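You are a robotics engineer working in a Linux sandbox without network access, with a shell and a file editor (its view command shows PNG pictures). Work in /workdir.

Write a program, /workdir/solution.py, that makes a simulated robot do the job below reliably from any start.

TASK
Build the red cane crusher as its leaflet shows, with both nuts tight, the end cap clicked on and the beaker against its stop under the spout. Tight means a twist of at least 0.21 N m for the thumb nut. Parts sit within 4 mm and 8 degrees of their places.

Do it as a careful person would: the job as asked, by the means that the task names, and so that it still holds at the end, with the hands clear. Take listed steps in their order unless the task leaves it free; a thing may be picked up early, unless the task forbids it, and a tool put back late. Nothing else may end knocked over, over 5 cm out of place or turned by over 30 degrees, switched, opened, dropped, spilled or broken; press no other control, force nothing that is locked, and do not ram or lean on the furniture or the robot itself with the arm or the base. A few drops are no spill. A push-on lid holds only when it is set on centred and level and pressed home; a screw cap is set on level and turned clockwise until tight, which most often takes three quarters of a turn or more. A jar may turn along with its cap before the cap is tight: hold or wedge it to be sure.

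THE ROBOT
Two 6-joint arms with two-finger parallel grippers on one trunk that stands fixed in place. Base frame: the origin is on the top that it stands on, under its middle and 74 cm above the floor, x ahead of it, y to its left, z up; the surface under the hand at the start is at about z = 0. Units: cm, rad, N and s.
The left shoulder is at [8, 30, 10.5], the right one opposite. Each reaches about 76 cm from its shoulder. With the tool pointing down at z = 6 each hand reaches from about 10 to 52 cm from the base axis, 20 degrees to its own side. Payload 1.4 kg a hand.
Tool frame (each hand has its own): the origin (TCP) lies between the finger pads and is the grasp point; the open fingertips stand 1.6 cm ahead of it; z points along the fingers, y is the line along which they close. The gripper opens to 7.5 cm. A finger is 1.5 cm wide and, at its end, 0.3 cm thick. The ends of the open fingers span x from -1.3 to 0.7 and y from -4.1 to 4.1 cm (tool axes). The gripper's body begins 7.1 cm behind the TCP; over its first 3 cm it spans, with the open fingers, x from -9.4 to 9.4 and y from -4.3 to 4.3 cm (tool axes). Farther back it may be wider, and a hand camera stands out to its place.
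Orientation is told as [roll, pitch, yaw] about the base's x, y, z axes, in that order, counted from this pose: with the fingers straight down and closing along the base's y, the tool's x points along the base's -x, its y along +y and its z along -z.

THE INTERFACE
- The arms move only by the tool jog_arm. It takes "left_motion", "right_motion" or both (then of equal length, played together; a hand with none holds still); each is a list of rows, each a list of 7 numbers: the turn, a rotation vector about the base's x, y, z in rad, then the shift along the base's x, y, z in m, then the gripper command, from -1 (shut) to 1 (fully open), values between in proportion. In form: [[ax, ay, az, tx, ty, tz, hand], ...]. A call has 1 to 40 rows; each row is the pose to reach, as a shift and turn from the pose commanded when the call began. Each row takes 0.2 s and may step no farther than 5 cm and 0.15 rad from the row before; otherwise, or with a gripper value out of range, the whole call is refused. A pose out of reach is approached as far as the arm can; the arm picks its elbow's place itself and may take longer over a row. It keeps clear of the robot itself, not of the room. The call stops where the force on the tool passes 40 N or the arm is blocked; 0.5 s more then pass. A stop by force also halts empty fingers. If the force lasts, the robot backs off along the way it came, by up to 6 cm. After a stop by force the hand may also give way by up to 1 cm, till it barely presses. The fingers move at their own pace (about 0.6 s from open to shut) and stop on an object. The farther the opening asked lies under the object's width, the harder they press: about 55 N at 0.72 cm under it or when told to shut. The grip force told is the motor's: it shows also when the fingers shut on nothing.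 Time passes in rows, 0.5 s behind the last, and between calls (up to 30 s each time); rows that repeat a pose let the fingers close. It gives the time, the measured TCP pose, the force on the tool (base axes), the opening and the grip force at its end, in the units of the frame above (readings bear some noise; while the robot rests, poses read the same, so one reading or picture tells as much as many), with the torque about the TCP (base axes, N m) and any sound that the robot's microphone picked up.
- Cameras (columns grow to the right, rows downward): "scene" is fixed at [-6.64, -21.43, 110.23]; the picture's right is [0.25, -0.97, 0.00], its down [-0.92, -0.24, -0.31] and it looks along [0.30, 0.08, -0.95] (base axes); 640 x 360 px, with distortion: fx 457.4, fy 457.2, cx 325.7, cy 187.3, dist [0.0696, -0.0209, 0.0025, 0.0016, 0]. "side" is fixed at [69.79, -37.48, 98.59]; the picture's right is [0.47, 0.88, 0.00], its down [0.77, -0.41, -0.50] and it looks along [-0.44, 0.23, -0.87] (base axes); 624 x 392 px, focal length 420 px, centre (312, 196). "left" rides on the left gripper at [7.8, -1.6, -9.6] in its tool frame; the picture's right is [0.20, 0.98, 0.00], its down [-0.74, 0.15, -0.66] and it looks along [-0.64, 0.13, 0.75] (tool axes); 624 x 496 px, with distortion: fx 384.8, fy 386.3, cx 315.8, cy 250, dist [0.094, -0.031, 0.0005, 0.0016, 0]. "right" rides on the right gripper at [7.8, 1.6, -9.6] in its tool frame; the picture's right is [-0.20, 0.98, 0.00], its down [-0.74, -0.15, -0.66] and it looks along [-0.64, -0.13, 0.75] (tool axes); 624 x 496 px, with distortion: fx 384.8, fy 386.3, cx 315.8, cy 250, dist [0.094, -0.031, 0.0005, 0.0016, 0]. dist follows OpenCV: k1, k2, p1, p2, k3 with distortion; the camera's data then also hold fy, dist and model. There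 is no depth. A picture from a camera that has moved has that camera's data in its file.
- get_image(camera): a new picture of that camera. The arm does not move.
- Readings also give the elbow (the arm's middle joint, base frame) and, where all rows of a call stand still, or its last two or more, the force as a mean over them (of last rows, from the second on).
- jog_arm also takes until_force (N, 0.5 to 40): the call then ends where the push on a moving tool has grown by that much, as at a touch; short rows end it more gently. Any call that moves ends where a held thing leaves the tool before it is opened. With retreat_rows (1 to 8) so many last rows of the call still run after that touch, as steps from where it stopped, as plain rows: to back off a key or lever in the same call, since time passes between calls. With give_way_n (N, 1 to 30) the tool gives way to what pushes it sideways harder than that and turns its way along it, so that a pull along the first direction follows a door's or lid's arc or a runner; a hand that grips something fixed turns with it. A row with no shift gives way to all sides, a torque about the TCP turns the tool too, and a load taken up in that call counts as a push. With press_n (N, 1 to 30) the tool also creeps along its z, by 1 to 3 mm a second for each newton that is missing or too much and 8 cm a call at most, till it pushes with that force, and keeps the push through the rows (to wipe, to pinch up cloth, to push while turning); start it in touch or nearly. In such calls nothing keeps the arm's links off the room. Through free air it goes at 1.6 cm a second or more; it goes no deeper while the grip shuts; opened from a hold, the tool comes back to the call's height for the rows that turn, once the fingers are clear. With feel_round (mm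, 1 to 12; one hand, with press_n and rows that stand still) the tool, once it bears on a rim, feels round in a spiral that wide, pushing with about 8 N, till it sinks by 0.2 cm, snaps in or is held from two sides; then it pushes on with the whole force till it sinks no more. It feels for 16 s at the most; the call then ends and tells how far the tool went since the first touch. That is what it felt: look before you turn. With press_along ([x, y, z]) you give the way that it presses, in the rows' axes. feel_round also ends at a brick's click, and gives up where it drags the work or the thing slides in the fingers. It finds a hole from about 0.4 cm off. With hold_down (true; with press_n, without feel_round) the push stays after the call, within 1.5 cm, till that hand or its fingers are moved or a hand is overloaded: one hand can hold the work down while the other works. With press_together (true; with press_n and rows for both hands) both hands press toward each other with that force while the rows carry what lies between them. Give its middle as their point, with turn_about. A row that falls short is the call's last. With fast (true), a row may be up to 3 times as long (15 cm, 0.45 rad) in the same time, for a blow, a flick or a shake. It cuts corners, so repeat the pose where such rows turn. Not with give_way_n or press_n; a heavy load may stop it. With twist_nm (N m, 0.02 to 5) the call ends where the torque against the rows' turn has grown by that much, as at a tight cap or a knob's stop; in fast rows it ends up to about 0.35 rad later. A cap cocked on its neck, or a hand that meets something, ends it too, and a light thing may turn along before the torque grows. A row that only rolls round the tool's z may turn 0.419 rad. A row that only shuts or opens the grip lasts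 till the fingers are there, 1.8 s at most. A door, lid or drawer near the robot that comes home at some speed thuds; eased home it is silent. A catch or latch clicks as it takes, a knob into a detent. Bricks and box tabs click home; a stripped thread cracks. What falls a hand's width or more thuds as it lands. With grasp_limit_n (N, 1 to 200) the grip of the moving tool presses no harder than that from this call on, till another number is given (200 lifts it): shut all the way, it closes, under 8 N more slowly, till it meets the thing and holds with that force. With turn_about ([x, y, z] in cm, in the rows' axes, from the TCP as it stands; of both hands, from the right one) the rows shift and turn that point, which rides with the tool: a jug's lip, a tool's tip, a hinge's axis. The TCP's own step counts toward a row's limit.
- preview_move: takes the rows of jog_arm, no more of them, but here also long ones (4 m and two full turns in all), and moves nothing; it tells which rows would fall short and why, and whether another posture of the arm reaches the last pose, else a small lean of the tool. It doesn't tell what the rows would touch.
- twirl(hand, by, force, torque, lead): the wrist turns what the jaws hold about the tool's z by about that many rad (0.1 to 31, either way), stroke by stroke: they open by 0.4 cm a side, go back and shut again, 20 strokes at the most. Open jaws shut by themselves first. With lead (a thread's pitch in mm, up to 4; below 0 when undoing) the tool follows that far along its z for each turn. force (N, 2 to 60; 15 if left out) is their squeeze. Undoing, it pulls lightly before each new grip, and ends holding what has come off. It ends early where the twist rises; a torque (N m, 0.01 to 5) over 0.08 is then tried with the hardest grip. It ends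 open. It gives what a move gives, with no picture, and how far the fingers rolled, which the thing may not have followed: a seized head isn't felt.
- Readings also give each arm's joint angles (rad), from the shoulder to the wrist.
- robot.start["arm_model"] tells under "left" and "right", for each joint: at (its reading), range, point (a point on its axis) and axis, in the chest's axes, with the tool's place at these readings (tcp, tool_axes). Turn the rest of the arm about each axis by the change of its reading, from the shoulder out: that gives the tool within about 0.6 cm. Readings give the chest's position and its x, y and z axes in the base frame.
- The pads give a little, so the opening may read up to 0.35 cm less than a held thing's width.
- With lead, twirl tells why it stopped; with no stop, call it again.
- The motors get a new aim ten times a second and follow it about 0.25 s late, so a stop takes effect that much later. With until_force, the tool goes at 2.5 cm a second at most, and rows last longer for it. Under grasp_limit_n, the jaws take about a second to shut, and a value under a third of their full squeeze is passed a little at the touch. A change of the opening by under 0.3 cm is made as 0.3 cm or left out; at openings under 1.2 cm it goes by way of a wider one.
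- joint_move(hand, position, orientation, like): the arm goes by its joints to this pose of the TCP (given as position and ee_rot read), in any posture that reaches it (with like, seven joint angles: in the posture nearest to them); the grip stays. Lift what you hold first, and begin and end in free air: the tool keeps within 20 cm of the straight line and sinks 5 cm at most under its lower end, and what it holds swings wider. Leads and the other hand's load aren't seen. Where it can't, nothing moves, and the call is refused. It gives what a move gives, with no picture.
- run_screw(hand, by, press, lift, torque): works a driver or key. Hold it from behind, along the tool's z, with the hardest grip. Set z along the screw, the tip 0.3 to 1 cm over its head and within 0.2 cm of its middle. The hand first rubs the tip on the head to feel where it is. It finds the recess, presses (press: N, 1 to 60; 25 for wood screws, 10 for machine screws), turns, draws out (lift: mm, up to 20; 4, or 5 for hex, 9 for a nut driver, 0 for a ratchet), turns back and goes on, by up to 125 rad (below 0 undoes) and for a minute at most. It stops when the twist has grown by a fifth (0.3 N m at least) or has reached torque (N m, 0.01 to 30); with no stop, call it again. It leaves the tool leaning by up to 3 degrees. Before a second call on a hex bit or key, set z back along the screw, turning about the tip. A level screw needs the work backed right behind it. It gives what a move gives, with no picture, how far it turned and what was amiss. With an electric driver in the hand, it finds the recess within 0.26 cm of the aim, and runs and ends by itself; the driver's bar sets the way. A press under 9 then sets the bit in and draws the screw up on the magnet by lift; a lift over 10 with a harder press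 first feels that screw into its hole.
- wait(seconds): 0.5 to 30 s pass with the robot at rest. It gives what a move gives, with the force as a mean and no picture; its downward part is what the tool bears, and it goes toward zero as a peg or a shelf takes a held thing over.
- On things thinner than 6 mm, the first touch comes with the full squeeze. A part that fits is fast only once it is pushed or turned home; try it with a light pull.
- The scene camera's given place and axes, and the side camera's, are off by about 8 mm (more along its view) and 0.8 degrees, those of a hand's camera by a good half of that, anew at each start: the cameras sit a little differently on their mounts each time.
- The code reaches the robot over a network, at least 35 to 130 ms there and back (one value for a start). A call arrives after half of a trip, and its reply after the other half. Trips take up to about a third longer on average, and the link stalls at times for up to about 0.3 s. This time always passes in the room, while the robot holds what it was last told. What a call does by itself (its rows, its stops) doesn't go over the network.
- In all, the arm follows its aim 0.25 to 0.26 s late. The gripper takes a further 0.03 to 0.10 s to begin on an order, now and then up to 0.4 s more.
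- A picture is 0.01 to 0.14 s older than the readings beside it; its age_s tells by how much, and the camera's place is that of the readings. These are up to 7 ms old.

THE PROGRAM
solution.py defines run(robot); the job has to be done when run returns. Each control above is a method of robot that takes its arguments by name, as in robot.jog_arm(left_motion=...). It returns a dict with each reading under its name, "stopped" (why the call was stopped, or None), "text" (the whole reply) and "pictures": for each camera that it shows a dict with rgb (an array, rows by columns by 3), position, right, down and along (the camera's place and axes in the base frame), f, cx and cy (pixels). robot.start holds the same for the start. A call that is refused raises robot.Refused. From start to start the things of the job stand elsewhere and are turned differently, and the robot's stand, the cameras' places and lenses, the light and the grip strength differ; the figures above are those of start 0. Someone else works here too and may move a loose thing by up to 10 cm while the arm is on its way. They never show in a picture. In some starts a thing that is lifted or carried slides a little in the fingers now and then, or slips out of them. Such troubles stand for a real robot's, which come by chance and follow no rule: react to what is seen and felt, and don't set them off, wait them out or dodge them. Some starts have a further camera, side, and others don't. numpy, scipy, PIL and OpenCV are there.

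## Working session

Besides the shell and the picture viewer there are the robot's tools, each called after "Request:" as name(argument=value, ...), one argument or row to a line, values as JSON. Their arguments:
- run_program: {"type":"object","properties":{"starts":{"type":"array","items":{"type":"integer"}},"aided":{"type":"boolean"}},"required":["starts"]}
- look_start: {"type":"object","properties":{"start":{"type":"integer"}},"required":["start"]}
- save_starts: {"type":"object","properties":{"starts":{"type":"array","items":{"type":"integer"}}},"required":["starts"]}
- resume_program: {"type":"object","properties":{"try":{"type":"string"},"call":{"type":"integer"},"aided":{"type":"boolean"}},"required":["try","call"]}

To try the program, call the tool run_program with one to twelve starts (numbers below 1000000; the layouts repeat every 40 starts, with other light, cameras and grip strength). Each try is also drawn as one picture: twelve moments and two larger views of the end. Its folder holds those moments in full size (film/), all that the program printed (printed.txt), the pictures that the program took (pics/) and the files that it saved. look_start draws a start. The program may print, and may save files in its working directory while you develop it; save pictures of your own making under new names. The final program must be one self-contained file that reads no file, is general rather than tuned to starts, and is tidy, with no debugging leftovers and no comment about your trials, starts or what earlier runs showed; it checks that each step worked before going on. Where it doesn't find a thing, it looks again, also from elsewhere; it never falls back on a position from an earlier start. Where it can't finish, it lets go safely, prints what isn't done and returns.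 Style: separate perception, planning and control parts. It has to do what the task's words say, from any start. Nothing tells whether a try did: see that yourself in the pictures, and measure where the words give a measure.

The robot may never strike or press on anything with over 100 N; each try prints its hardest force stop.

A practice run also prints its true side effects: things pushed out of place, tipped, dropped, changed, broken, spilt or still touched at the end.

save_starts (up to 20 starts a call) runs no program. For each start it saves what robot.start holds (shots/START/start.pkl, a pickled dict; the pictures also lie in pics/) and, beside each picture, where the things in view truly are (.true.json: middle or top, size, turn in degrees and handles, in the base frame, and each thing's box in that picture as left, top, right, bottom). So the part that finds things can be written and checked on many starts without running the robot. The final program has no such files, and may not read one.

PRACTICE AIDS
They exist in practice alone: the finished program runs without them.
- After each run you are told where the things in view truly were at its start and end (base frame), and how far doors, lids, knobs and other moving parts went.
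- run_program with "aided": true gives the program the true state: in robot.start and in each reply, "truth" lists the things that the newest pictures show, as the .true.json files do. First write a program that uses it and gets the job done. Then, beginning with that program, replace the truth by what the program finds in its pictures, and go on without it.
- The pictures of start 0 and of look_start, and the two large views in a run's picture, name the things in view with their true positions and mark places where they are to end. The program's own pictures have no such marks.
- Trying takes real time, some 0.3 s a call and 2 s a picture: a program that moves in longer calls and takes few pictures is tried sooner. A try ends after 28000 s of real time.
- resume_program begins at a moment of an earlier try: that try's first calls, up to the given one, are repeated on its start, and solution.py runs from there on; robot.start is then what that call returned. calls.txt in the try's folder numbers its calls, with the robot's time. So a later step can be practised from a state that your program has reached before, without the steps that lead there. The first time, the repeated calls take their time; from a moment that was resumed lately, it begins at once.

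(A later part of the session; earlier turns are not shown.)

```bash
cd /workdir; cat src/i_drive.py src/j_hands.py src/k_work.py
```

```text
# ======================================================================================================================
# Control: moving the arms
# ======================================================================================================================

class Driver:
    """Moves the arms, keeps their readings and takes their pictures. Postures are true joints unless called read."""
    STIFFNESS = np.array([80.0, 80.0, 80.0, 20.0, 10.0, 10.0])

    def __init__(self, robot):
        self.robot, self.readings = robot, dict(robot.start)
        self.lenses = {hand: robot.start["pictures"][hand] for hand in HANDS}
        self.arms, self.drawn = ({hand: Arm(hand) for hand in HANDS} for _ in range(2))
        self.aim = {hand: self.read(hand) for hand in HANDS}
        self.trim = {hand: np.zeros(6) for hand in HANDS}
        self.asked = dict.fromkeys(HANDS, FULL_OPENING)
        self.load = dict.fromkeys(HANDS, 0.0)
        self.wish = {hand: self.joints(hand) for hand in HANDS}

    def read(self, hand):
        axes = Rotation.from_euler("xyz", self.readings[f"{hand}_ee_rot"]).as_matrix() @ TOOL_DOWN
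        return self.drawn[hand].joints_for(pose(self.readings[f"{hand}_position"], axes))

    def joints(self, hand):
        return self.arms[hand].true_joints(self.read(hand), self.load[hand])

    def aimed(self, hand):
        return self.wish[hand]

    def droop(self, hand, q):
        """By how much the load keeps the joints from their aims."""
        arm = self.arms[hand]
        return (arm.torques(q, self.load[hand]) - arm.torques(q)) / self.STIFFNESS - self.trim[hand]

    def steady(self, hand):
        miss = self.aimed(hand) - self.joints(hand)
        if self.load[hand] > 0.12 and np.abs(miss).max() > 0.7 * DEG:
            self.trim[hand] += miss
            self.play(hand, [self.aimed(hand)] * 2)

    def relax(self, hand):
        """Aims the arm where it is, so that it neither bears nor presses on anything."""
        q = self.joints(hand)
        self.load[hand], self.trim[hand] = 0.0, np.zeros(6)
        self.play(hand, [q] * 2)

    def tool(self, hand):
        return self.arms[hand].tool(self.joints(hand))

    def opening(self, hand):
        return self.readings[f"{hand}_opening"]

    def balls(self, hand):
        return self.arms[hand].balls(self.joints(hand), hand_balls(hand, self.opening(hand)))

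    def picture(self, hand):
        shot = self.robot.get_image(camera=hand)["pictures"][hand]
        frame = Frame(self.tool(hand) @ self.arms[hand].mount(), doubt(0.2 * DEG, 0.08))
        balls = tuple(np.concatenate(both) for both in zip(*[self.balls(h) for h in HANDS]))
        return Picture(shot, hand, self.read(hand), frame, balls)

    def play(self, hand, postures, openings=None, **options):
        """Aims at one posture after the other, 0.2 s each. Returns why the arm stopped early, or None."""
        postures, self.wish[hand] = np.array(postures), postures[-1]
        aims = self.arms[hand].read_joints(postures, self.load[hand]) - self.droop(hand, postures)
        openings = np.broadcast_to(self.asked[hand] if openings is None else openings, len(aims))
        steps = step_between(*(self.drawn[hand].tool(q) for q in (np.r_[[self.aim[hand]], aims[:-1]], aims)))
        counts = np.ceil(np.maximum(norm(steps[:, :3]) / 0.135, norm(steps[:, 3:]) / 4.5) + 1e-9).astype(int)
        aims = np.concatenate([np.linspace(a, b, count + 1)[1:]
                               for a, b, count in zip([self.aim[hand], *aims], aims, counts)])
        openings = np.repeat(np.clip(openings, 0, FULL_OPENING), counts)
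        for first in range(0, len(aims), 40):
            part = slice(first, first + 40)
            rows = step_between(self.drawn[hand].tool(self.aim[hand]), self.drawn[hand].tool(aims[part]))
            rows = np.c_[rows[:, :3], rows[:, 3:] / 100, 2 * openings[part] / FULL_OPENING - 1]
            reply = self.robot.jog_arm(**{f"{hand}_motion": rows.tolist()}, **options)
            self.readings = {**self.readings, **reply}
            self.aim[hand], self.asked[hand] = aims[part][-1], openings[part][-1]
            stopped = reply["stopped"] or next((key for key in reply if "as far as" in key or "short" in key), None)
            if stopped:
                self.aim[hand], self.wish[hand] = self.read(hand), self.joints(hand)
                return stopped
        return None

    def fingers(self, hand, opening):
        self.play(hand, [self.aimed(hand)] * 3, opening)

    def follow(self, hand, way, speed=20.0, opening=None):
        """Goes along postures in free air at about `speed` cm a second, slowing down at each of them."""
        if len(way) < 2:
            return
        postures = []
        for a, b in zip(way, way[1:]):
            sweep = np.abs(b - a) @ [35, 30, 28, 20, 15, 10]
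            count = int(np.ceil(0.62 * sweep / (0.2 * speed))) + 1
            share = np.linspace(0, 1, count + 1)[1:, None]
            postures += list(a + (b - a) * (0.4 * share + 0.6 * share ** 2 * (3 - 2 * share)))
        stopped = self.play(hand, postures + [way[-1]], opening)
        if stopped:
            raise Trouble(f"the {hand} arm stopped on its way ({stopped})")

    def line(self, hand, goal, start=None, step=0.5):
        """The postures that take the tool straight to a pose."""
        arm = self.arms[hand]
        start = arm.tool(self.aimed(hand)) if start is None else start
        whole = step_between(start, goal)
        count = int(max(norm(whole[3:]), 12 * norm(whole[:3])) / step) + 1
        q = arm.joints_for(nudged(start, whole * np.linspace(0, 1, count + 1)[1:, None]))
        if arm.room(q).min() < -0.01:
            raise Trouble(f"the {hand} arm cannot reach along its line")
        return q

    def reach(self, hand, goal, speed=5.0):
        """Takes the tool straight to a pose nearby."""
        stopped = self.play(hand, self.line(hand, goal, step=0.2 * speed))
        if stopped:
            raise Trouble(f"the {hand} arm stopped on its way ({stopped})")

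    def lift(self, hand, height, load):
        self.load[hand] = load
        self.reach(hand, shifted(self.tool(hand), height * Z))
        self.steady(hand)


PARK = np.array([-1.1, -0.3, 1.25, 1.4, 1.57, 0.0])
FREE = 2.3


class Hands:
    """Moves the hands among the things on the table, and takes and lets go of parts."""

    def __init__(self, robot):
        self.drive, self.rng = Driver(robot), np.random.default_rng(0)
        self.arms, self.scene, self.held = self.drive.arms, None, {}

    def in_tool(self, hand):
        """The held part's pose in the tool frame."""
        return self.arms[hand].mount() @ self.held[hand].frame.at

    def riding(self, hand, *openings):
        balls = [hand_balls(hand, opening) for opening in openings or [self.drive.opening(hand)]]
        if hand in self.held:
            own = self.held[hand].kind.balls
            balls.append(np.c_[carry(self.in_tool(hand), own[:, :3]), own[:, 3]])
        return np.concatenate(balls)

    def balls(self, hand, q=None):
        return self.arms[hand].balls(self.drive.joints(hand) if q is None else q, self.riding(hand))

    def space(self, hand, *openings, without=()):
        return Space(self.arms[hand], self.riding(hand, *openings), self.scene.solids(without), self.balls(OTHER[hand]))

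    def make_room(self, hand, postures):
        """Parks the other arm if it stands near any of the postures."""
        near = Space(self.arms[hand], self.riding(hand), [], self.balls(OTHER[hand]), floor=-99)
        alone = Space(self.arms[hand], self.riding(hand), [], floor=-99)
        if np.any(near.clearance(postures, 3.0) < alone.clearance(postures, 3.0) - 0.01):
            self.go(OTHER[hand], PARK, tidy=False)

    def go(self, hand, goal, opening=None, tidy=True):
        """Takes an arm to a posture, clear of everything; the fingers change their opening in free air."""
        drive, start = self.drive, self.drive.joints(hand)
        if tidy:
            self.make_room(hand, start + (goal - start) * np.linspace(0.2, 1, 9)[:, None])
        openings = [drive.opening(hand)] + [opening] * (opening is not None)
        space, wide = self.space(hand), self.space(hand, *openings)
        if wide.line_is_free(start, goal, np.clip(wide.clearance([start, goal]).min() - 0.05, 0.8, FREE)):
            drive.follow(hand, [start, goal], opening=opening)
            drive.steady(hand)
            return
        out = space.way_out(start, 1.0, self.rng)
        out += wide.way_out(out[-1], FREE, self.rng)[1:]
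        into = wide.way_out(goal, FREE, self.rng)[::-1]
        try:
            between = wide.path(out[-1], into[0], self.rng)
        except Trouble:
            if not tidy or travel_between(drive.joints(OTHER[hand]), PARK) < 0.1:
                raise
            self.go(OTHER[hand], PARK, tidy=False)
            between = self.space(hand, *openings).path(out[-1], into[0], self.rng)
        drive.follow(hand, out, 7.0)
        drive.follow(hand, between, 14.0 if drive.load[hand] > 0.3 else 20.0, opening)
        drive.steady(hand)
        drive.follow(hand, into, 7.0)

    def approach(self, hand, part, grip, grasp):
        """The opening, and the step back from a grasp, with which the fingers best get round a part."""
        arm, best = self.arms[hand], (-np.inf,)
        up = unit(Z - grasp[:3, 1] * grasp[2, 1])
        backs = [rot_about(grasp[:3, 1], turn) @ unit(share * up - (1 - share) * grasp[:3, 2]) * length
                 for share, turn in ((0, 0), (0.5, 0), (1, 0), (0, 0.5), (0, -0.5)) for length in (5.0, 3.5, 2.5)]
        steps = np.array([0, 0.15, 0.3, 0.5, 0.75, 1])[:, None, None] * backs
        q = arm.joints_for(shifted(grasp, steps)).reshape(-1, 6)
        for more in (2.0, 1.3, 0.7):
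            opening = min(grip.width + more, FULL_OPENING)
            space = Space(arm, hand_balls(hand, opening), self.scene.solids())
            gaps = space.clearance(q, 1.5, SLOPE).reshape(6, -1)
            merits = 3 * np.minimum(gaps.min(0), 0.6) + np.minimum(gaps, 0.9).mean(0) + gaps[-1] + 0.1 * norm(backs)
            merits += 0.1 * more - 0.01 * np.arange(len(backs))
            if merits.max() > best[0]:
                best = merits.max(), gaps[:, merits.argmax()].min(), opening, backs[merits.argmax()]
        if best[1] < -0.15:
            raise Trouble(f"no room for the fingers round the {part.kind.name}")
        return best[2:]

    def close_on(self, hand, part, grip):
        """Shuts the fingers on a part, which from then on rides with the hand's camera."""
        drive, kind = self.drive, part.kind
        drive.fingers(hand, grip.width - (0.3 if kind is BEAKER else 1.0))
        log("closed", kind.name, round(drive.opening(hand) - grip.width, 2), drive.readings[f"{hand}_grip_force"])
        if not -0.45 < drive.opening(hand) - grip.width < 0.2:
            drive.fingers(hand, min(grip.width + 1.0, FULL_OPENING))
            raise Trouble(f"the fingers did not get the {kind.name}")
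        held = inverse(drive.tool(hand)) @ part.frame.world()
        point, axis = carry(held, grip.point), held[:3, 2]
        held = shifted(turn_about(point, rot_onto(axis, unit(axis * [1, 0, 1]))) @ held, -point[1] * Y)
        mount = self.arms[hand].mount()
        turn = np.kron(np.eye(2), mount[:3, :3])
        cov = doubt(np.array([0.7, 2, 0.7]) * DEG, (0.12, 0.1, 0.12))
        cov[:3, :3] += np.outer(axis, axis) * (4 * DEG) ** 2 * (kind.fold > 0)
        part.frame = Frame(inverse(mount) @ held, turn.T @ cov @ turn, Frame(drive.tool(hand) @ mount, None))
        self.scene.parts.remove(part)
        self.held[hand], self.width = part, drive.opening(hand)

    def let_go(self, hand, more=0.7):
        """Opens the fingers a little; the part stays where it is."""
        part, at = self.held[hand], self.drive.tool(hand) @ self.in_tool(hand)
        self.drive.relax(hand)
        self.drive.fingers(hand, min(self.drive.opening(hand) + 0.1 + more, FULL_OPENING))
        del self.held[hand]
        part.frame = Frame(at, doubt(3 * DEG, 0.2))
        self.scene.parts.append(part)
        return part


class Worker(Hands):
    """Takes parts up and fits them, guided by the hands' cameras."""

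    def sighted(self, part, pictures, span):
        """Corrects a loose part's pose by fresh pictures. Tells how well it then agrees with them."""
        shape, screens = part.kind.shape, self.scene.screens([part])
        steps = np.arange(-span, span + 0.01, 0.06)
        at = seek(shape, part.frame.world(), pictures[-1:], lattice(steps, steps, [0]), screens)[1]
        flat = abs(at[2, 2]) > 0.997
        cov = doubt(np.array([1, 1, 5] if flat else [4, 4, 5]) * DEG, (0.4, 0.4, 0.15))
        weight, fit, frame = refine(shape, at, pictures, screens, cov, (3, 3, 3, 2.5, 2, 1.6))
        log("sighted", part.kind.name, carry(frame.at, shape.middle) - part.middle(), round(weight), fit)
        if fit > 0.5:
            part.frame = frame
        return fit

    def pick(self, part, leg):
        hand, drive = leg.hand, self.drive
        grasp = part.frame.world() @ leg.hold
        opening, back = self.approach(hand, part, leg.grip, grasp)
        self.go(hand, self.arms[hand].joints_for(shifted(grasp, back)), opening)
        for share, span in ((0.3, 1.0), (0.0, 0.3)):
            before = part.frame.world()
            if self.sighted(part, [drive.picture(hand)], span) < 0.5:
                raise Trouble(f"the {part.kind.name} is not where it was")
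            grasp = follows(part.kind, before, part.frame.world(), leg.grip.point) @ grasp
            drive.reach(hand, shifted(grasp, share * back))
        log("at grasp", step_between(drive.tool(hand), grasp)[3:])
        self.close_on(hand, part, leg.grip)
        drive.lift(hand, 2.5, part.kind.mass)

    def observe(self, hand, points, posture):
        """Brings the other hand's camera to a view of points at which this hand is to work, from another side."""
        other, arm = OTHER[hand], self.arms[hand]
        balls = tuple(np.concatenate(both) for both in zip(*[self.balls(hand, q) for q in posture]))
        space = Space(self.arms[other], hand_balls(other, FULL_OPENING), self.scene.solids(), (balls[0], balls[1] + 1))
        eye = carry(arm.tool(posture[0]), arm.mount()[:3, 3])
        q = side_view(space, self.drive.lenses[other], self.balls(hand, posture[0]), points, eye, self.scene.screens(),
                      self.drive.joints(other), self.rng)
        if q is not None and travel_between(q, self.drive.joints(other)) > 0.02:
            self.go(other, q, FULL_OPENING, tidy=False)
        return q is not None

    def measure(self, hand, both):
        """Finds the held part and the crusher in fresh pictures. Returns the pose that takes the world as the pictures
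        show it to the world as this arm's model has it."""
        part, scene = self.held[hand], self.scene
        pictures = [self.drive.picture(each) for each in [hand, OTHER[hand]][:1 + both]]
        modelled, part.frame.parent = pictures[0].frame.at, pictures[0].frame
        scene.base.frame.cov = doubt(np.array([0.02, 0.02, 0.3]) * DEG, (0.1, 0.1, 0.01))
        things = [scene.base, part] + [each for each in scene.parts if each.seat]
        priors = {frame: frame.at for frame in [p.frame for p in pictures] + [t.frame for t in things]}
        for picture in pictures:
            picture.frame.cov = doubt(0.5 * DEG, 0.2)
        for reaches in ((14,), (5, 3, 3), (2.5, 2, 1.6)):
            screens = {thing: scene.screens([thing]) + (part.screens() if thing is not part else []) for thing in things}
            outlines = [(thing, Outline(picture, thing.kind.shape, thing.frame, screens[thing]))
                        for picture in pictures for thing in things if picture.faces(thing.middle(), thing.kind.shape.size)]
            settle([o for thing, o in outlines if reaches[0] < 10 or thing in (scene.base, part)], priors, reaches,
                   keep=reaches[0] < 3)
        log("measure", [(t.kind.name[:3], o.picture.hand[0], *np.round(agreement([o]), 2).tolist()) for t, o in outlines
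                        if t in (scene.base, part)], "bias", *[step_between(priors[p.frame], p.frame.at) * [57, 57, 57, 1, 1, 1] for p in pictures])
        self.outlines = [o for _, o in outlines]
        return modelled @ inverse(pictures[0].frame.at)

    def put(self, hand, rest):
        """Sets the held part down on the table."""
        drive, arm, kind = self.drive, self.arms[hand], self.held[hand].kind
        self.check_hold(hand)
        turns = np.zeros(1) if kind.fold == 1 else np.arange(72) * np.pi / 36
        tool = best_pose(arm, self.scene.solids(), self.in_tool(hand), drive.opening(hand), rest[0] @ spin(turns),
                         (0.1, 2.5)) @ inverse(self.in_tool(hand))
        self.go(hand, arm.joints_for(shifted(tool, 2.5 * Z)))
        drive.reach(hand, shifted(tool, -0.25 * Z), 3.0)
        log("put", step_between(tool, drive.tool(hand))[3:])
        part = self.let_go(hand, 0.5)
        drive.play(hand, [drive.aimed(hand)] * 4)
        part.frame.at = rest[1]
        return part

    def check_hold(self, hand):
        """Finds the held part's pose in the fingers."""
        part, picture = self.held[hand], self.drive.picture(hand)
        part.frame.parent, picture.frame.cov, before = picture.frame, None, part.frame.at
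        for reaches in ((8, 3, 3), (2.5, 2, 1.6)):
            outlines = [Outline(picture, part.kind.shape, part.frame)]
            settle(outlines, {part.frame: before}, reaches, keep=False)
        log("hold", agreement(outlines), step_between(before, part.frame.at) * [57, 57, 57, 1, 1, 1])
        self.outlines = outlines

    def target(self, hand, seat, gate, both=False):
        """The tool's pose, as the arm's model has it, with the held part seated, by fresh pictures."""
        part, base = self.held[hand], self.scene.base
        part.frame.cov = part.frame.cov + doubt(0.5 * DEG, 0.03)
        into_model = self.measure(hand, both)
        goal = base.frame.at @ pose(seat.place)
        if seat.shaft and gate == seat.gates[0]:
            top = seat.place[2] + gate - seat.shaft.place[2]
            goal = shifted(goal, (carry(self.scene.fitted(seat.shaft).frame.world(), top * Z) - goal[:3, 3]) * [1, 1, 0])
        at = inverse(goal) @ part.frame.world()
        log("off", at[:3, 3], "tilt", at[:2, 2] / DEG, "yaw", yaw_of(at) / DEG, "in tool", self.in_tool(hand)[:3, 3])
        move = follows(part.kind, part.frame.world(), goal, (0, 0, 0))
        if part.kind is GEAR:
            move = turn_about(goal[:3, 3], rot_about(Z, self.mesh_turn(seat, move @ part.frame.world()))) @ move
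        snap(self.outlines, part.kind.name[:3], part.frame.world()[:3, 3] if part.kind is not PLATE else None, 5)
        return into_model @ move @ inverse(into_model) @ self.drive.tool(hand)

    def mesh_turn(self, seat, at):
        """The least turn with which a gear in a pose meshes with the gear on the long shaft."""
        mate = next((part for part in self.scene.parts if part.kind is GEAR and part.seat and part.seat is not seat
                     and part.seat.shaft is ROLL_SEATS[0]), None)
        if mate is None:
            return 0.0
        between = np.arctan2(*(at[:3, 3] - mate.middle())[1::-1])
        return wrap(2 * between - yaw_of(mate.frame.world()) - yaw_of(at) + np.pi / 12, np.pi / 6)

    def fit(self, hand, seat):
        """Brings the held part down into its seat and keeps hold of it."""
        drive, arm, kind = self.drive, self.arms[hand], seat.kind
        self.check_hold(hand)
        turns = np.zeros(1) if kind.fold == 1 else np.arange(48) * np.pi / 24
        poses = self.scene.base.frame.at @ pose(seat.place) @ spin(turns)
        if kind is GEAR:
            poses = poses @ spin(np.array([self.mesh_turn(seat, at) for at in poses]))
        rises = seat.drop, (seat.drop + seat.gates[0]) / 2, seat.gates[0] + 0.7
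        tool = best_pose(arm, self.scene.solids(), self.in_tool(hand), drive.opening(hand), poses, rises) @ inverse(self.in_tool(hand))
        self.go(hand, self.space(hand).way_out(arm.joints_for(shifted(tool, rises[-1] * Z)), 0.7, self.rng)[-1])
        for gate, after in zip(seat.gates, seat.gates[1:] + (0.0,)):
            self.enter(hand, seat, gate, after)
        self.slide(hand, seat.drop - 0.35)

    def height(self, hand):
        """How far the held part's origin is from where it is to be seated."""
        origin = self.in_tool(hand)[:3, 3]
        return carry(self.drive.tool(hand), origin) - carry(self.seated, origin)

    def slide(self, hand, height):
        """Moves the held part down to a height over its seat, a short way at a time, till something stops it."""
        while True:
            level = max(height, self.height(hand)[2] - 1.8)
            self.drive.reach(hand, shifted(self.seated, level * Z), 3.5)
            log("slide", level, self.height(hand), self.drive.readings[hand + "_ft_force"])
            if level == height or self.height(hand)[2] > level + 1.0:
                return

    def enter(self, hand, seat, gate, after):
        """Gets the held part past one of its seat's gates."""
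        drive, arm, trim = self.drive, self.arms[hand], np.zeros(3)
        first = gate == seat.gates[0]
        if not first:
            self.slide(hand, gate + 0.4)
        for attempt in range(8):
            if attempt % 2 == 0 and (first or attempt or seat.kind in (GEAR, PLATE)):
                self.seated = self.target(hand, seat, gate)
            top = next((h for h in (1.3, 1.0, 0.7) if arm.room(arm.joints_for(shifted(self.seated, (gate + h) * Z))) > 0.02), 0.4)
            top, low = gate + min(top, 1.3 if first else 0.5), max(gate - 0.85, seat.drop - 0.3)
            up = drive.line(hand, shifted(self.seated, trim + top * Z), step=0.7)
            down = drive.line(hand, shifted(self.seated, trim + low * Z), arm.tool(up[-1]), 0.7)
            drive.play(hand, [*up, up[-1], *down])
            miss = self.height(hand)
            log("peck", gate, miss, drive.readings[hand + "_ft_force"], drive.opening(hand))
            if miss[2] < gate - 0.35:
                return
            trim[:2] -= 0.6 * miss[:2]
        raise Trouble(f"the {seat.kind.name} does not go in")

    def release(self, hand, seat):
        part = self.let_go(hand)
        at = pose(seat.place) @ spin(yaw_of(inverse(self.scene.base.frame.at) @ part.frame.at))
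        part.frame, part.seat = Frame(at, doubt(np.array([0.5, 0.5, 3]) * DEG, 0.05), self.scene.base.frame), seat
```

```bash
cd /workdir; cat mk.sh lg.sh dev/devrun.py tmp/e2.py tmp/s1.py tmp/mkscene.py dev/lib.py
```

```text
#!/bin/bash
# mk.sh FILE : dev build; solution.py loads the concatenated sources as module M and runs FILE
cd /workdir; mkdir -p build; B=/workdir/build/b$(date +%d%H%M%S).py; cat src/*.py > $B
(echo "import os;os.environ['OMP_NUM_THREADS']='1';os.environ['OPENBLAS_NUM_THREADS']='1'"; echo "BUILD='$B'"; cat dev/devrun.py; echo "M=load();M.log=devlog;M.snap=snap;globals().update({k:v for k,v in vars(M).items() if not k.startswith('__')});cv2.setNumThreads(1);np.set_printoptions(precision=2,suppress=True,linewidth=200)"; cat $1) > solution.py
python3 -m py_compile solution.py $B
#!/bin/bash
# lg.sh RUN FROM TO : log between the LEG lines of two seats, compact
awk -v a="LEG $2 " -v b="LEG $3 " 'index($0,a)==1{p=1} index($0,b)==1{p=0} p' /workdir/runs/$1/log.txt | grep -v -E "${4:-^XXX}" | sed -e 's/  */ /g;s/\[ /[/g;s/ \]/]/g' | cut -c1-${5:-170}
import sys,pickle,time,os,importlib.util,traceback,glob
def load():
    spec=importlib.util.spec_from_file_location('crusher',BUILD);m=importlib.util.module_from_spec(spec);sys.modules['crusher']=m;spec.loader.exec_module(m);return m
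LOG=open('log.txt','w')
def devlog(*a):
    print(*[np.round(x,2) if isinstance(x,(np.ndarray,float)) else x for x in a],file=LOG,flush=True)
class Spy:
    """counts calls, keeps the metadata of pictures"""
    def __init__(s,r): s.r=r;s.start=r.start;s.Refused=r.Refused;s.n=0;s.last=r.start;s.meta=[];s.drive=None;s.rec=[];s.truth=r.start.get('truth')
    def __getattr__(s,k):
        f=getattr(s.r,k)
        def call(**a):
            r=f(**a);s.n+=1
            if k=='get_image':
                c=a['camera'];s.truth=r.get('truth');s.meta.append(dict(n=s.n,cam=c,lens={x:y for x,y in r['pictures'][c].items() if x!='rgb'},last={x:y for x,y in s.last.items() if x not in('pictures','truth','text','arm_model')},truth=r.get('truth')))
                pickle.dump(s.meta,open('meta.pkl','wb'))
            else:
                s.last=r
                odd=[(x,r[x]) for x in r if not x.startswith(('left_','right_','time_s','text','pictures','truth','chest')) and r[x] and 'joints allow' not in x]
                if odd: devlog('  !',s.n,k,odd)
            return r
        return call
def which_start(robot):
    p=np.r_[robot.start['left_position'],robot.start['right_position']]
    T=pickle.load(open('/workdir/tmp/startpos.pkl','rb'));return min(T,key=lambda s:norm(T[s]-p))
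def unpack_scene(d):
    K={k.name:k for k in COUNTS};S=Scene(Part(BASE,Frame(d['base'],None)),d['wood'])
    S.boards=[(BOARDS[k],Frame(a,None)) for k,a in d['boards']];S.stands=[(STAND,Frame(a,None)) for a in d['stands']];S.clutter=[Solid(*c) for c in d['clutter']]
    S.parts=[Part(K[n],Frame(grounded(S,K[n],a),doubt(3*DEG,.2))) for n,a in d['parts']];return S
def dev_setup(robot,H):
    s=which_start(robot);d=pickle.load(open(f'/workdir/tmp/scene{s}.pkl','rb'))
    for h in HANDS:
        t=H.drive.tool(h);az=-SIDE[h]*H.drive.joints(h)[0]
        H.drive.play(h,H.drive.line(h,nudged(t,np.r_[-0.45*heading(az+np.pi/2),-2,0,13]),step=2))
    for h in HANDS: H.arms[h].values=d['values'][h].copy()
    H.scene=unpack_scene(d);devlog('start',s,os.getcwd());return s
NPIC=[0]
def snap(outlines,name,centre=None,half=5.):
    """drawn outlines, one panel a picture"""
    ims=[]
    for p in dict.fromkeys(o.picture for o in outlines):
        if centre is None: c,k=p.size/2,1.
        else: c,dep=p.project(centre);k=250/(half*p.focal[0]/dep)
        A=np.array([[-k,0,250+k*c[0]],[0,-k,250+k*c[1]]]);im=cv2.warpAffine((255*(p.rgb[:,:,::-1]/255.)**0.8).astype(np.uint8),A,(500,500),flags=cv2.INTER_CUBIC)
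        for o in outlines:
            if o.picture is p and len(o.rows):
                for x in o.lay()[1]@A[:,:2].T+A[:,2]: cv2.circle(im,tuple(np.round(x*16).astype(int)),11,(255,255,0),-1,cv2.LINE_AA,4)
        ims.append(im)
    NPIC[0]+=1;cv2.imwrite('v%03d_%s.jpg'%(NPIC[0],name),np.hstack(ims))
REC=[]
def record(drive):
    play=drive.play
    def logged(hand,*a,**k):
        r=play(hand,*a,**k);R=drive.readings
        REC.append(dict(hand=hand,aim=drive.aim[hand].copy(),read=drive.read(hand),f=R[hand+'_ft_force'],m=R[hand+'_moment'],load=drive.load[hand],stop=r,t=R['time_s']));pickle.dump(REC,open('rec.pkl','wb'));return r
    drive.play=logged
def save_state(W,robot,tag):
    """checkpoint for resume_program"""
    S=W.scene;d=W.drive
    part=lambda p:(p.kind.name,p.frame.at,p.frame.cov,SEATS.index(p.seat) if p.seat else None)
    st=dict(values={h:W.arms[h].values for h in HANDS},base=S.base.frame.at,wood=S.wood,boards=[(1 if len(sh.fine)>1 else -1,f.at) for sh,f in S.boards],stands=[f.at for _,f in S.stands],clutter=[(c.at,c.half,c.round) for c in S.clutter],parts=[],
        full=[part(p) for p in S.parts],held={h:part(p) for h,p in W.held.items()},drive={k:getattr(d,k) for k in('aim','trim','asked','load','wish','readings','lenses')},more={k:getattr(W,k) for k in('seated','width') if hasattr(W,k)})
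    st['drive']['readings']={k:v for k,v in d.readings.items() if k not in('pictures','truth','arm_model')}
    pickle.dump(st,open('ck_%03d_%s.pkl'%(robot.n,tag),'wb'));devlog('== checkpoint',robot.n,tag,'t=%.0f cpu=%.0f'%(d.readings['time_s'],time.process_time()))
def resume(robot,f):
    st=pickle.load(open(glob.glob('/workdir/runs/'+f+'*.pkl')[0],'rb'));K={k.name:k for k in COUNTS}
    robot.start=dict(st['drive']['readings'],pictures=st['drive']['lenses']);robot.last=robot.start;robot.n=int(f.split('ck_')[1][:3]);W=Worker(robot);S=W.scene=unpack_scene(st)
    for h in HANDS: W.arms[h].values=st['values'][h]
    vars(W.drive).update(st['drive']);vars(W).update(st['more'])
    S.parts=[Part(K[n],Frame(a,c,S.base.frame if k is not None else None),None if k is None else SEATS[k]) for n,a,c,k in st['full']]
    W.held={h:Part(K[n],Frame(a,c,Frame(W.drive.tool(h)@W.arms[h].mount(),None))) for h,(n,a,c,k) in st['held'].items()};return W
def run(robot):
    robot=Spy(robot);W=Worker(robot);d=W.drive;record(d);s=dev_setup(robot,W);S=W.scene
    try:
        for k,seat in enumerate(SEATS[:13]):
            while True:
                for part in sorted([p for p in S.parts if p.kind is seat.kind and not p.seat],key=lambda p:norm(p.middle()-S.base.middle())-99*p.frame.at[2,2]):
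                    try: leg=Handling(W.arms,S,part).first_leg(seat);break
                    except Trouble as e: log(e)
                else: raise Trouble('no plan %d'%k)
                h=leg.hand;log('LEG',k,seat.kind.name,h,np.arctan2(-leg.hold[2,0],-leg.hold[2,2])/DEG,leg.grip.point,leg.rest is not None)
                W.pick(part,leg)
                if leg.rest is None: break
                W.put(h,leg.rest)
            W.fit(h,seat);save_state(W,robot,'in%d'%k)
            if seat.kind is NUT: break
            W.release(h,seat)
    except Trouble as e: print(k,e)
PARK=np.array([-1.1,-0.3,1.25,1.4,1.57,0])
def run(robot):
    robot=Spy(robot);d=Driver(robot);rng=np.random.default_rng(1);t0=time.time()
    for h in HANDS:
        t=d.tool(h);az=-SIDE[h]*d.joints(h)[0]
        d.play(h,d.line(h,nudged(t,np.r_[-0.45*heading(az+np.pi/2),-2,0,13]),step=2))
    def space(h): return Space(d.arms[h],hand_balls(h,7.5),[block((43,90),(-100,100),(0,27.5))],d.balls(OTHER[h]),floor=19)
    def go(h,q): d.follow(h,space(h).path(d.joints(h),q,rng))
    def cells(x0,x1,y0,y1,z=2.):
        c=Chart((x0,y0),(x1,y1),3.).points(z).reshape(-1,3);return c[np.min([norm(c[:,:2]-k) for k in((0,0),(6,30),(6,-30))],0)>6]
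    P=[]
    def look(h,*groups):
        V=[]
        for c,n,dist,early in groups: V+=plan_views(space(h),d.lenses[h],c,n,dist,rng,earlier=early,tries=500)
        for q in in_short_order(d.joints(h),V):
            try: go(h,q)
            except Trouble as e: print(e);continue
            P.append(d.picture(h))
    go('left',PARK)
    look('right',(cells(18,42,-25,36,8.),4,(36,55),[]))
    (bx,by),ang=find_tray(P)
    base=np.r_[cells(bx-7,bx+7,by-8,by+8,8.)];leaf=np.array([(50+z/2,by+y,z) for y in range(-4,30,5) for z in (3,10,17,24)])
    for h,n,lo,hi in(('right',11,-56,12),('left',14,-2,61)):
        look(h,(base,4,(24,48),[]),(leaf,4,(26,55),[]),(cells(5,57,by+lo,by+hi),n,(26,48),P))
        if h=='right': go(h,PARK)
    print(len(P),'pictures %.0f s real, %.0f cpu; tray %.1f %.1f %.0f'%(time.time()-t0,time.process_time(),bx,by,ang/DEG))
exec(open('/workdir/tmp/t9.py').read().split("if __name__")[0])
pos={}
for s in range(40):
    d=pickle.load(open(f'/workdir/shots/{s}/start.pkl','rb'));pos[s]=np.r_[d['left_position'],d['right_position']]
pickle.dump(pos,open('/workdir/tmp/startpos.pkl','wb'))
for s in (3,8,12,15,16,18,19,21,23,30,34,37):
    l,r,v,b=pickle.load(open(f'/workdir/tmp/A012_start{s}.pkl','rb'));S=loadS(s);G=gauge(s,b);parts=pickle.load(open(f'/workdir/tmp/D{s}.pkl','rb'));K={k.name:k for k in COUNTS}
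    for t in truth(s):
        if t['name'] in TN:
            k=TN[t['name']];c=carry(G,t['centre'])
            if all(norm(carry(a,K[n].shape.middle)-c)>1.8 for n,a in parts):
                R=rot_about(Z,(t['yaw']-90*(t['tilt']>5))*DEG+yaw_of(G))@rot_about(Y,t['tilt']*DEG);parts.append((k.name,pose(c-R@k.shape.middle,R)));print(s,'patched',k.name,t['tilt'])
    pickle.dump(dict(values={'left':l,'right':r},base=b,wood=S.wood,boards=[(1 if len(sh.fine)>1 else -1,f.at) for sh,f in S.boards],stands=[f.at for _,f in S.stands],clutter=[(c.at,c.half,c.round) for c in S.clutter],parts=parts),open(f'/workdir/tmp/scene{s}.pkl','wb'))
import sys,pickle,glob,time,os
os.environ['OMP_NUM_THREADS']='1'
sys.path.insert(0,'/workdir');sys.path.insert(0,'/workdir/tmp')
from mont import mont
from truth import truth
exec(compile(''.join(open(f).read() for f in sorted(glob.glob('/workdir/src/*.py'))),'/workdir/tmp/all.py','exec'))
open('/workdir/tmp/all.py','w').write(''.join(open(f).read() for f in sorted(glob.glob('/workdir/src/*.py'))))
cv2.setNumThreads(1)
np.set_printoptions(precision=2,suppress=True,linewidth=170)
NOM={h:Arm(h) for h in HANDS}
def rpy(e): return Rotation.from_euler('xyz',e).as_matrix()@TOOL_DOWN
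def old(run):
    out=[]
    for f in sorted(glob.glob(f'/workdir/runs/{run}/p*.pkl')):
        d=pickle.load(open(f,'rb'))
        if d['cam'] in HANDS and d['tag']!='grip':
            L=d['last'];d['q']={h:NOM[h].joints_for(pose(L[h+'_position'],rpy(L[h+'_ee_rot']))) for h in HANDS};d['shot']=d['r']['pictures'][d['cam']];out.append(d)
    return out
def oldpic(d,M,cov=doubt(.12*DEG,.05)):
    h=d['cam'];B=[M[k].balls(M[k].true_joints(d['q'][k]),hand_balls(k,d['last'][k+'_opening'])) for k in HANDS]
    return Picture(d['shot'],h,d['q'][h],Frame(M[h].camera(d['q'][h])[0],cov),tuple(np.concatenate(b) for b in zip(*B)))
def models(): return {h:Arm(h) for h in HANDS}
def showm(M):
    for h in HANDS: v=M[h].values;print('  ',h,'off',v[:6]/DEG,'sag',v[6:12]/DEG,'mount',v[12:15]/DEG,v[15:18],'foot',v[18:21]/DEG,v[21:])
def loadK(s):
    D=old(f'005_start{s}')+(old(f'008_start{s}') if s!=22 else [])
    a,b,cams,sup,*_=pickle.load(open(f'/workdir/tmp/K{s}.pkl','rb'));M=models();M['left'].values=a;M['right'].values=b
    P=[oldpic(d,M) for d in D]
    for p,c,n in zip(P,cams,sup):
        if n>60: p.frame.at=c;p.frame.cov=doubt(.05*DEG,.03)
        p.n=n
    return P,M
def tri(obs):
    A=0;b=0
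    for p,px in obs:
        r=unit(p.frame.at[:3,:3]@np.r_[p.slopes([px])[0],1]);m=np.eye(3)-np.outer(r,r);A=A+m;b=b+m@p.eye()
    x=np.linalg.solve(A,b);return x,max(norm(p.project(x)[0]-px) for p,px in obs)
def draw(o,size=300,pad=1.15,mark=True,r=12):
    pts,px,n,w=o.lay();c=(px.min(0)+px.max(0))/2;half=max(12,(px.max(0)-px.min(0)).max()/2*pad);k=size/2/half
    M=np.array([[-k,0,size/2+k*c[0]],[0,-k,size/2+k*c[1]]]);im=cv2.warpAffine((255*(o.picture.rgb[:,:,::-1]/255.)**0.8).astype(np.uint8),M,(size,size),flags=cv2.INTER_CUBIC)
    if mark:
        for p in px@M[:,:2].T+M[:,2]: cv2.circle(im,tuple(np.round(p*16).astype(int)),r,(255,255,0),-1,cv2.LINE_AA,4)
    return im

def survey(run,M=None):
    """pictures of a dev run, as the program would have them"""
    M=M or models();P=[]
    meta=pickle.load(open(f'/workdir/runs/{run}/meta.pkl','rb'));files=sorted(glob.glob(f'/workdir/runs/{run}/pics/*.png'));files=[f for f in files if not os.path.basename(f).startswith('000')]
    assert len(files)==len(meta),(len(files),len(meta))
    for m,f in zip(meta,files):
        L=m['last'];q={h:NOM[h].joints_for(pose(L[h+'_position'],rpy(L[h+'_ee_rot']))) for h in HANDS}
        d=dict(cam=m['cam'],last=L,q=q,shot=dict(m['lens'],rgb=cv2.imread(f)[:,:,::-1].copy()))
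        P.append(oldpic(d,M))
    return P,M
def sheet(P,cols=6,scale=.42,out='/workdir/tmp/a.png'):
    ims=[]
    for k,p in enumerate(P):
        im=np.ascontiguousarray((p if isinstance(p,np.ndarray) else p.rgb)[::-1,::-1,::-1]);cv2.putText(im,str(k),(5,45),0,1.6,(0,255,255),3);ims.append(im)
    mont(ims,cols,out,scale)
def calib(run):
    """survey pictures with their (cached) unanchored calibration"""
    P,M=survey(run);f=f'/workdir/tmp/U{run}.pkl'
    if not os.path.exists(f):
        C=Calibration(M,P);pickle.dump((M['left'].values,M['right'].values,{k:v for k,v in vars(C).items() if k not in('arms','pictures')}),open(f,'wb'));return P,M,C
    M['left'].values,M['right'].values,v=pickle.load(open(f,'rb'));C=Calibration.__new__(Calibration);vars(C).update(v,arms=M,pictures=P);C._place_cameras();return P,M,C
def tbase(s):
    b=[t for t in truth(s%40) if t['name']=='crusher base'][0];return b['centre'][:2],b['yaw']
def anchored(s):
    run=f'012_start{s}';P,M=survey(run)
    M['left'].values,M['right'].values,v,b=pickle.load(open(f'/workdir/tmp/A{run}.pkl','rb'));C=Calibration.__new__(Calibration);vars(C).update(v,arms=M,pictures=P);C._place_cameras();return P,M,C,b
def gauge(s,b):
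    c,y=tbase(s);return b@inverse(pose((*c,0))@spin(y*DEG))
def crops(P,x,n=3,half=9,size=380):
    x=np.array(x,float);c=[p for p in P if p.shows(x+np.array([[0,0,0],[2,2,0],[-2,-2,0],[2,-2,0],[-2,2,0]]),15).all()];c.sort(key=lambda p:norm(p.eye()-x));out=[]
    for p in c[:n]:
        px,d=p.project(x);k=size/2/(half*p.focal[0]/d)
        out.append(cv2.warpAffine((255*(p.rgb[:,:,::-1]/255.)**0.8).astype(np.uint8),np.array([[-k,0,size/2+k*px[0]],[0,-k,size/2+k*px[1]]]),(size,size),flags=cv2.INTER_CUBIC))
    return out+[np.zeros((size,size,3),np.uint8)]*(n-len(out))
```

View /workdir/start0/pics/000_scene.png

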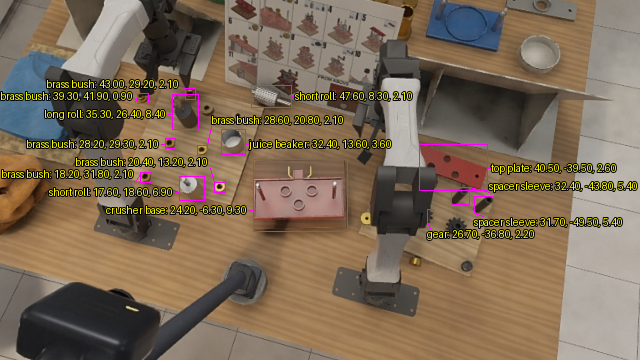

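```bash
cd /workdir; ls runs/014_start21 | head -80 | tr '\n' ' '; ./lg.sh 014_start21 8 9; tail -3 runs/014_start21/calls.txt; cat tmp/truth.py
```

```text
calls.txt ck_016_in0.pkl ck_032_in1.pkl ck_049_in2.pkl ck_069_in3.pkl ck_087_in4.pkl ck_112_in5.pkl ck_134_in6.pkl ck_156_in7.pkl film film.png log.txt meta.pkl pics printed.txt rec.pkl solution.py v001_bus.jpg v002_bus.jpg v003_bus.jpg v004_lon.jpg v005_sho.jpg v006_sho.jpg v007_sho.jpg v008_sho.jpg v009_sle.jpg v010_sle.jpg v011_top.jpg v012_top.jpg v013_top.jpg v014_top.jpg v015_top.jpg v016_top.jpg LEG 8 top plate right -30.0 (0, 0, 0.4) False
sighted top plate [-0.19 0.12 0.07] 346 0.98
sighted top plate [0.04 0.06 0.05] 317 0.96
at grasp [0.1 0.04 0.21]
closed top plate -0.01 52.3
hold (np.float64(0.8534819610708642), np.float64(225.0)) [-0.74 0.24 -0.14 0.05 0.04 -0.05]
measure [('bas', 'r', 0.82, 47.43), ('top', 'r', 0.77, 223.0)] bias [0.14 -0.41 -0.08 -0.08 -0.11 0.22]
off [0.62 -0.45 9.02] tilt [0.39 -1.17] yaw 0.02 in tool [0. 0.06 1.29]
peck 6.4 [0.06 0.08 5.97] [2.7, 1.1, -0.6] 5.99
slide 4.17 [0.03 0.09 4.53] [-0.4, 0.2, -2.7]
slide 3.7 [0.06 0.05 4.06] [0.7, 0.3, -0.7]
measure [('bas', 'r', 0.58, 128.03), ('top', 'r', 0.89, 233.0)] bias [0.12 0.11 -0.04 0.09 -0.07 0.18]
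off [-0.03 0.07 4.03] tilt [-0.03 -0.11] yaw 0.27 in tool [-0. 0.05 1.29]
peck 3.3 [0.03 0.01 2.72] [2.4, -0.6, -1.1] 5.99
slide 2.7 [0.08 0.08 2.97] [-0.4, 0.0, -3.9]
measure [('bas', 'r', 0.64, 122.61), ('top', 'r', 0.86, 210.0)] bias [-0.31 0.08 0.16 0.14 -0.21 0.24]
off [0.2 0.18 3.04] tilt [-0.21 -0.79] yaw 0.33 in tool [0.01 0.05 1.29]
peck 2.3 [0.14 0.33 2.45] [1.0, -3.3, 7.5] 5.99
peck 2.3 [0.02 0.17 2.46] [-1.2, -1.8, 6.3] 5.99
measure [('bas', 'r', 0.56, 156.75), ('top', 'r', 0.77, 181.0)] bias [0.27 -0.17 -0.06 0.02 0.02 0.12]
off [-0.56 -0.06 2.31] tilt [1.49 -1.12] yaw -0.65 in tool [0. 0.04 1.31]
peck 2.3 [0. 0.08 2.37] [1.4, 1.1, 2.2] 5.99
peck 2.3 [-0.06 -0.01 2.32] [2.2, -0.2, 2.2] 5.99
measure [('bas', 'r', 0.54, 170.29), ('top', 'r', 0.85, 199.0)] bias [0.25 0.02 0.1 0.01 -0.03 0.26]
off [0.1 -0.11 2.44] tilt [0.78 -1.02] yaw 0.22 in tool [-0.03 0.05 1.34]
peck 2.3 [-0.07 -0.07 2.28] [0.3, -1.7, 3.1] 5.99
peck 2.3 [0. -0.19 2.07] [0.3, 0.5, -0.8] 5.99
measure [('bas', 'r', 0.48, 170.96), ('top', 'r', 0.84, 169.0)] bias [0.11 0.21 -0.16 0.06 -0.09 0.11]
off [0.32 0.04 1.93] tilt [0.46 -0.33] yaw -0.02 in tool [-0.03 0.06 1.32]
peck 2.3 [0.06 -0.11 2.25] [1.8, -3.5, 3.0] 5.99
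peck 2.3 [0.03 0.15 2.33] [1.0, -1.4, 5.9] 5.99
187 303.7 s get_image
188 305.6 s jog_arm
189 307.1 s jog_arm
import json,glob,os
def truth(s):
    things={}
    for c in ['scene','side','left','right']:
        p=f'/workdir/shots/{s}/pics/000_{c}.true.json'
        if os.path.exists(p):
            for t in json.load(open(p))['things']:
                things[(t['name'],tuple(t['centre']))]=t
    return list(things.values())
if __name__=='__main__':
    for s in range(40):
        T=truth(s)
        b=[t for t in T if t['name']=='crusher base'][0]
        print(s,'base',b['centre'][:2],b['yaw'],len(T),'|',[(t['name'],t['centre'],t['yaw'],t['tilt']) for t in T if t['tilt']>5 or (t['foot_top_z'][0]<0.9 and t['name']!='crusher base')])
    names={}
    for s in range(40):
        for t in truth(s): names.setdefault((t['name'],tuple(t['size'])),0); names[(t['name'],tuple(t['size']))]+=1
    print(names)
```

```bash
cd /workdir; python3 -c "
import cv2,numpy as np
f=['runs/014_start21/v011_top.jpg','runs/014_start21/v013_top.jpg','runs/014_start21/v015_top.jpg','runs/014_start21/v016_top.jpg']
I=[cv2.imread(x) for x in f];cv2.imwrite('tmp/a.png',np.vstack([np.hstack(I[:2]),np.hstack(I[2:])]))"
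```

```text
(no output)
```

View /workdir/tmp/a.png

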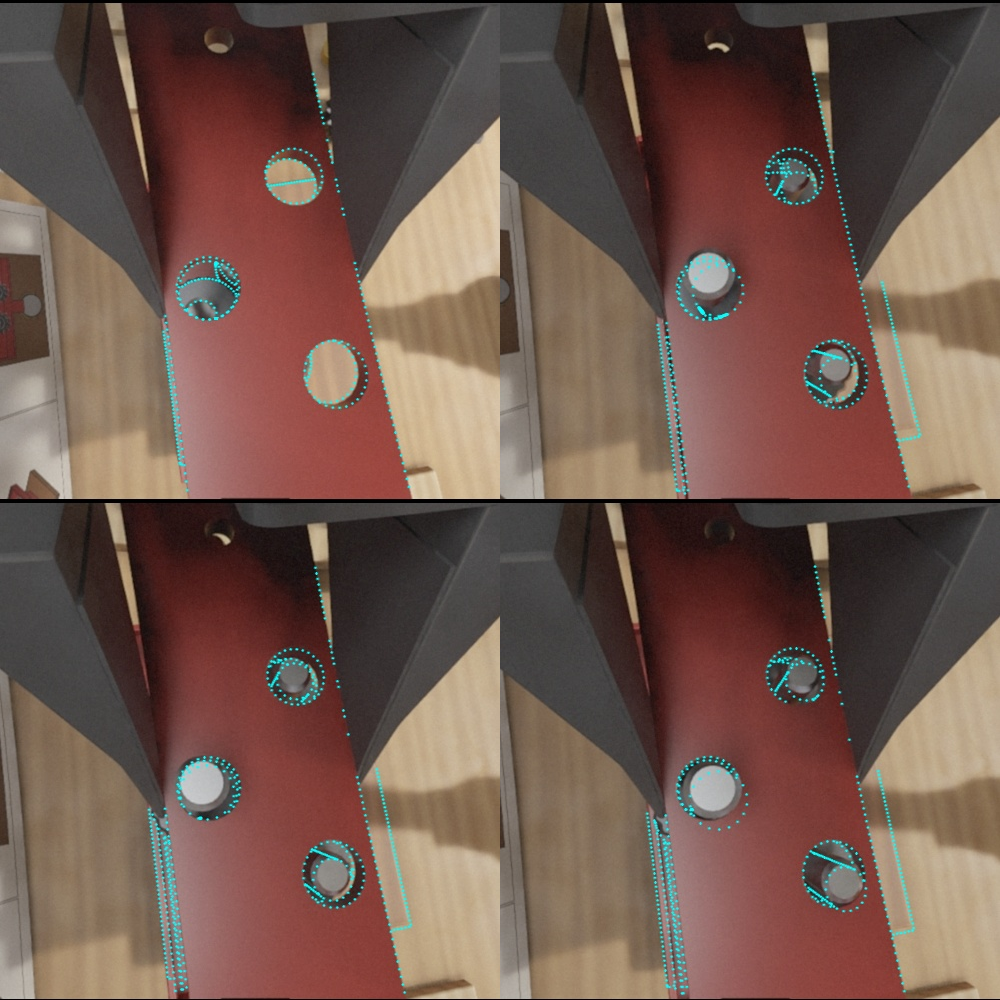

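```bash
cd /workdir; cat > tmp/r1.py <<'E'
exec(open('/workdir/dev/lib.py').read())
for run in ['014_start3','014_start21','014_start19']:
    R=pickle.load(open(f'/workdir/runs/{run}/rec.pkl','rb'))
    for h in HANDS:
        r=[x for x in R if x['hand']==h];A=np.array([x['aim'] for x in r]);Q=np.array([x['read'] for x in r]);L=np.array([x['load'] for x in r])
        e=(A-Q)/DEG;mv=np.r_[np.zeros((1,6)),np.diff(Q,axis=0)]/DEG
        tg=NOM[h].torques(Q);tl=NOM[h].torques(Q,1.0)-tg
        free=L<0.03
        print(run,h,len(r),'free mean',e[free].mean(0),'sd',e[free].std(0))
        for l in sorted(set(L[L>0.03])):
            k=L==l;print('   load',l,k.sum(),'e',np.median(e[k],0),'-tl/kg',np.median(-tl[k],0),'fz',np.median([x['f'][2] for x,kk in zip(r,k) if kk]))
        print('   fz free',np.median([x['f'][2] for x,kk in zip(r,free) if kk]))
E
python3 tmp/r1.py
```

```text
014_start3 left 101 free mean [ 0.01  0.06  0.05 -0.07 -0.01  0.06] sd [0.2  0.19 0.27 0.35 0.29 0.33]
   load 0.1 13 e [ 0.28 -0.04  0.28  0.09 -0.13  0.36] -tl/kg [ 0.   -2.67 -4.02 -1.56  0.48  0.03] fz 1.7
   load 0.6 20 e [ 0.03 -0.21 -0.12 -1.    1.14  0.08] -tl/kg [ 0.   -3.04 -3.05 -0.6   0.5   0.02] fz -3.35
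   fz free 0.4
014_start3 right 38 free mean [ 0.07  0.23 -0.25  0.06 -0.13 -0.06] sd [0.16 0.11 0.18 0.32 0.32 0.35]
   load 0.1 11 e [-0.08  0.02 -0.05 -0.41 -0.36 -0.22] -tl/kg [ 0.   -3.29 -3.48 -1.05 -0.03  0.01] fz 1.0
   load 0.4 13 e [ 0.35 -0.17  0.29  2.61 -2.92 -0.21] -tl/kg [ 0.   -3.89 -3.5  -1.15 -0.47 -0.02] fz 1.6
   fz free 0.15
014_start21 left 33 free mean [-0.01 -0.13  0.26 -0.26 -0.06  0.05] sd [0.16 0.19 0.22 0.38 0.31 0.29]
   load 0.6 11 e [-0.04 -0.07  0.16 -1.24 -0.22  0.32] -tl/kg [ 0.   -3.9  -3.23 -0.77  0.56 -0.01] fz -2.3
   fz free 1.2000000000000002
014_start21 right 113 free mean [-0.03  0.06 -0.01 -0.05 -0.03 -0.02] sd [0.14 0.21 0.28 0.33 0.23 0.25]
   load 0.1 20 e [-0.02 -0.17  0.14 -0.51  0.13 -0.22] -tl/kg [ 0.   -2.92 -3.42 -1.   -0.07 -0.  ] fz 1.75
   load 0.4 17 e [-0.04  0.01  0.06 -0.68 -0.82 -0.03] -tl/kg [ 0.   -3.03 -3.09 -0.65 -1.14  0.04] fz -0.6
   load 0.6 15 e [ 0.01 -0.29 -0.24 -2.16  0.3  -0.01] -tl/kg [ 0.   -3.37 -3.85 -1.38  0.16  0.01] fz -3.0
   fz free 0.0
014_start19 left 72 free mean [-0.12  0.07  0.12 -0.17 -0.09 -0.02] sd [0.26 0.28 0.29 0.39 0.26 0.36]
   load 0.6 14 e [-0.14 -0.16 -0.03 -2.22  0.38  0.03] -tl/kg [ 0.   -3.89 -3.65 -1.22  0.16  0.04] fz -2.55
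   fz free 0.55
014_start19 right 54 free mean [-0.06  0.01 -0.01  0.02 -0.23 -0.07] sd [0.25 0.33 0.55 0.38 0.28 0.34]
   load 0.1 23 e [-0.09 -0.23  0.22 -0.52 -0.27 -0.26] -tl/kg [ 0.   -2.91 -3.43 -1.    0.69  0.04] fz 1.0
   load 0.6 6 e [-0.09 -0.05 -0.21 -1.58  0.24 -0.07] -tl/kg [ 0.   -3.09 -3.56 -1.09  0.13  0.04] fz -3.25
   fz free 0.4
```

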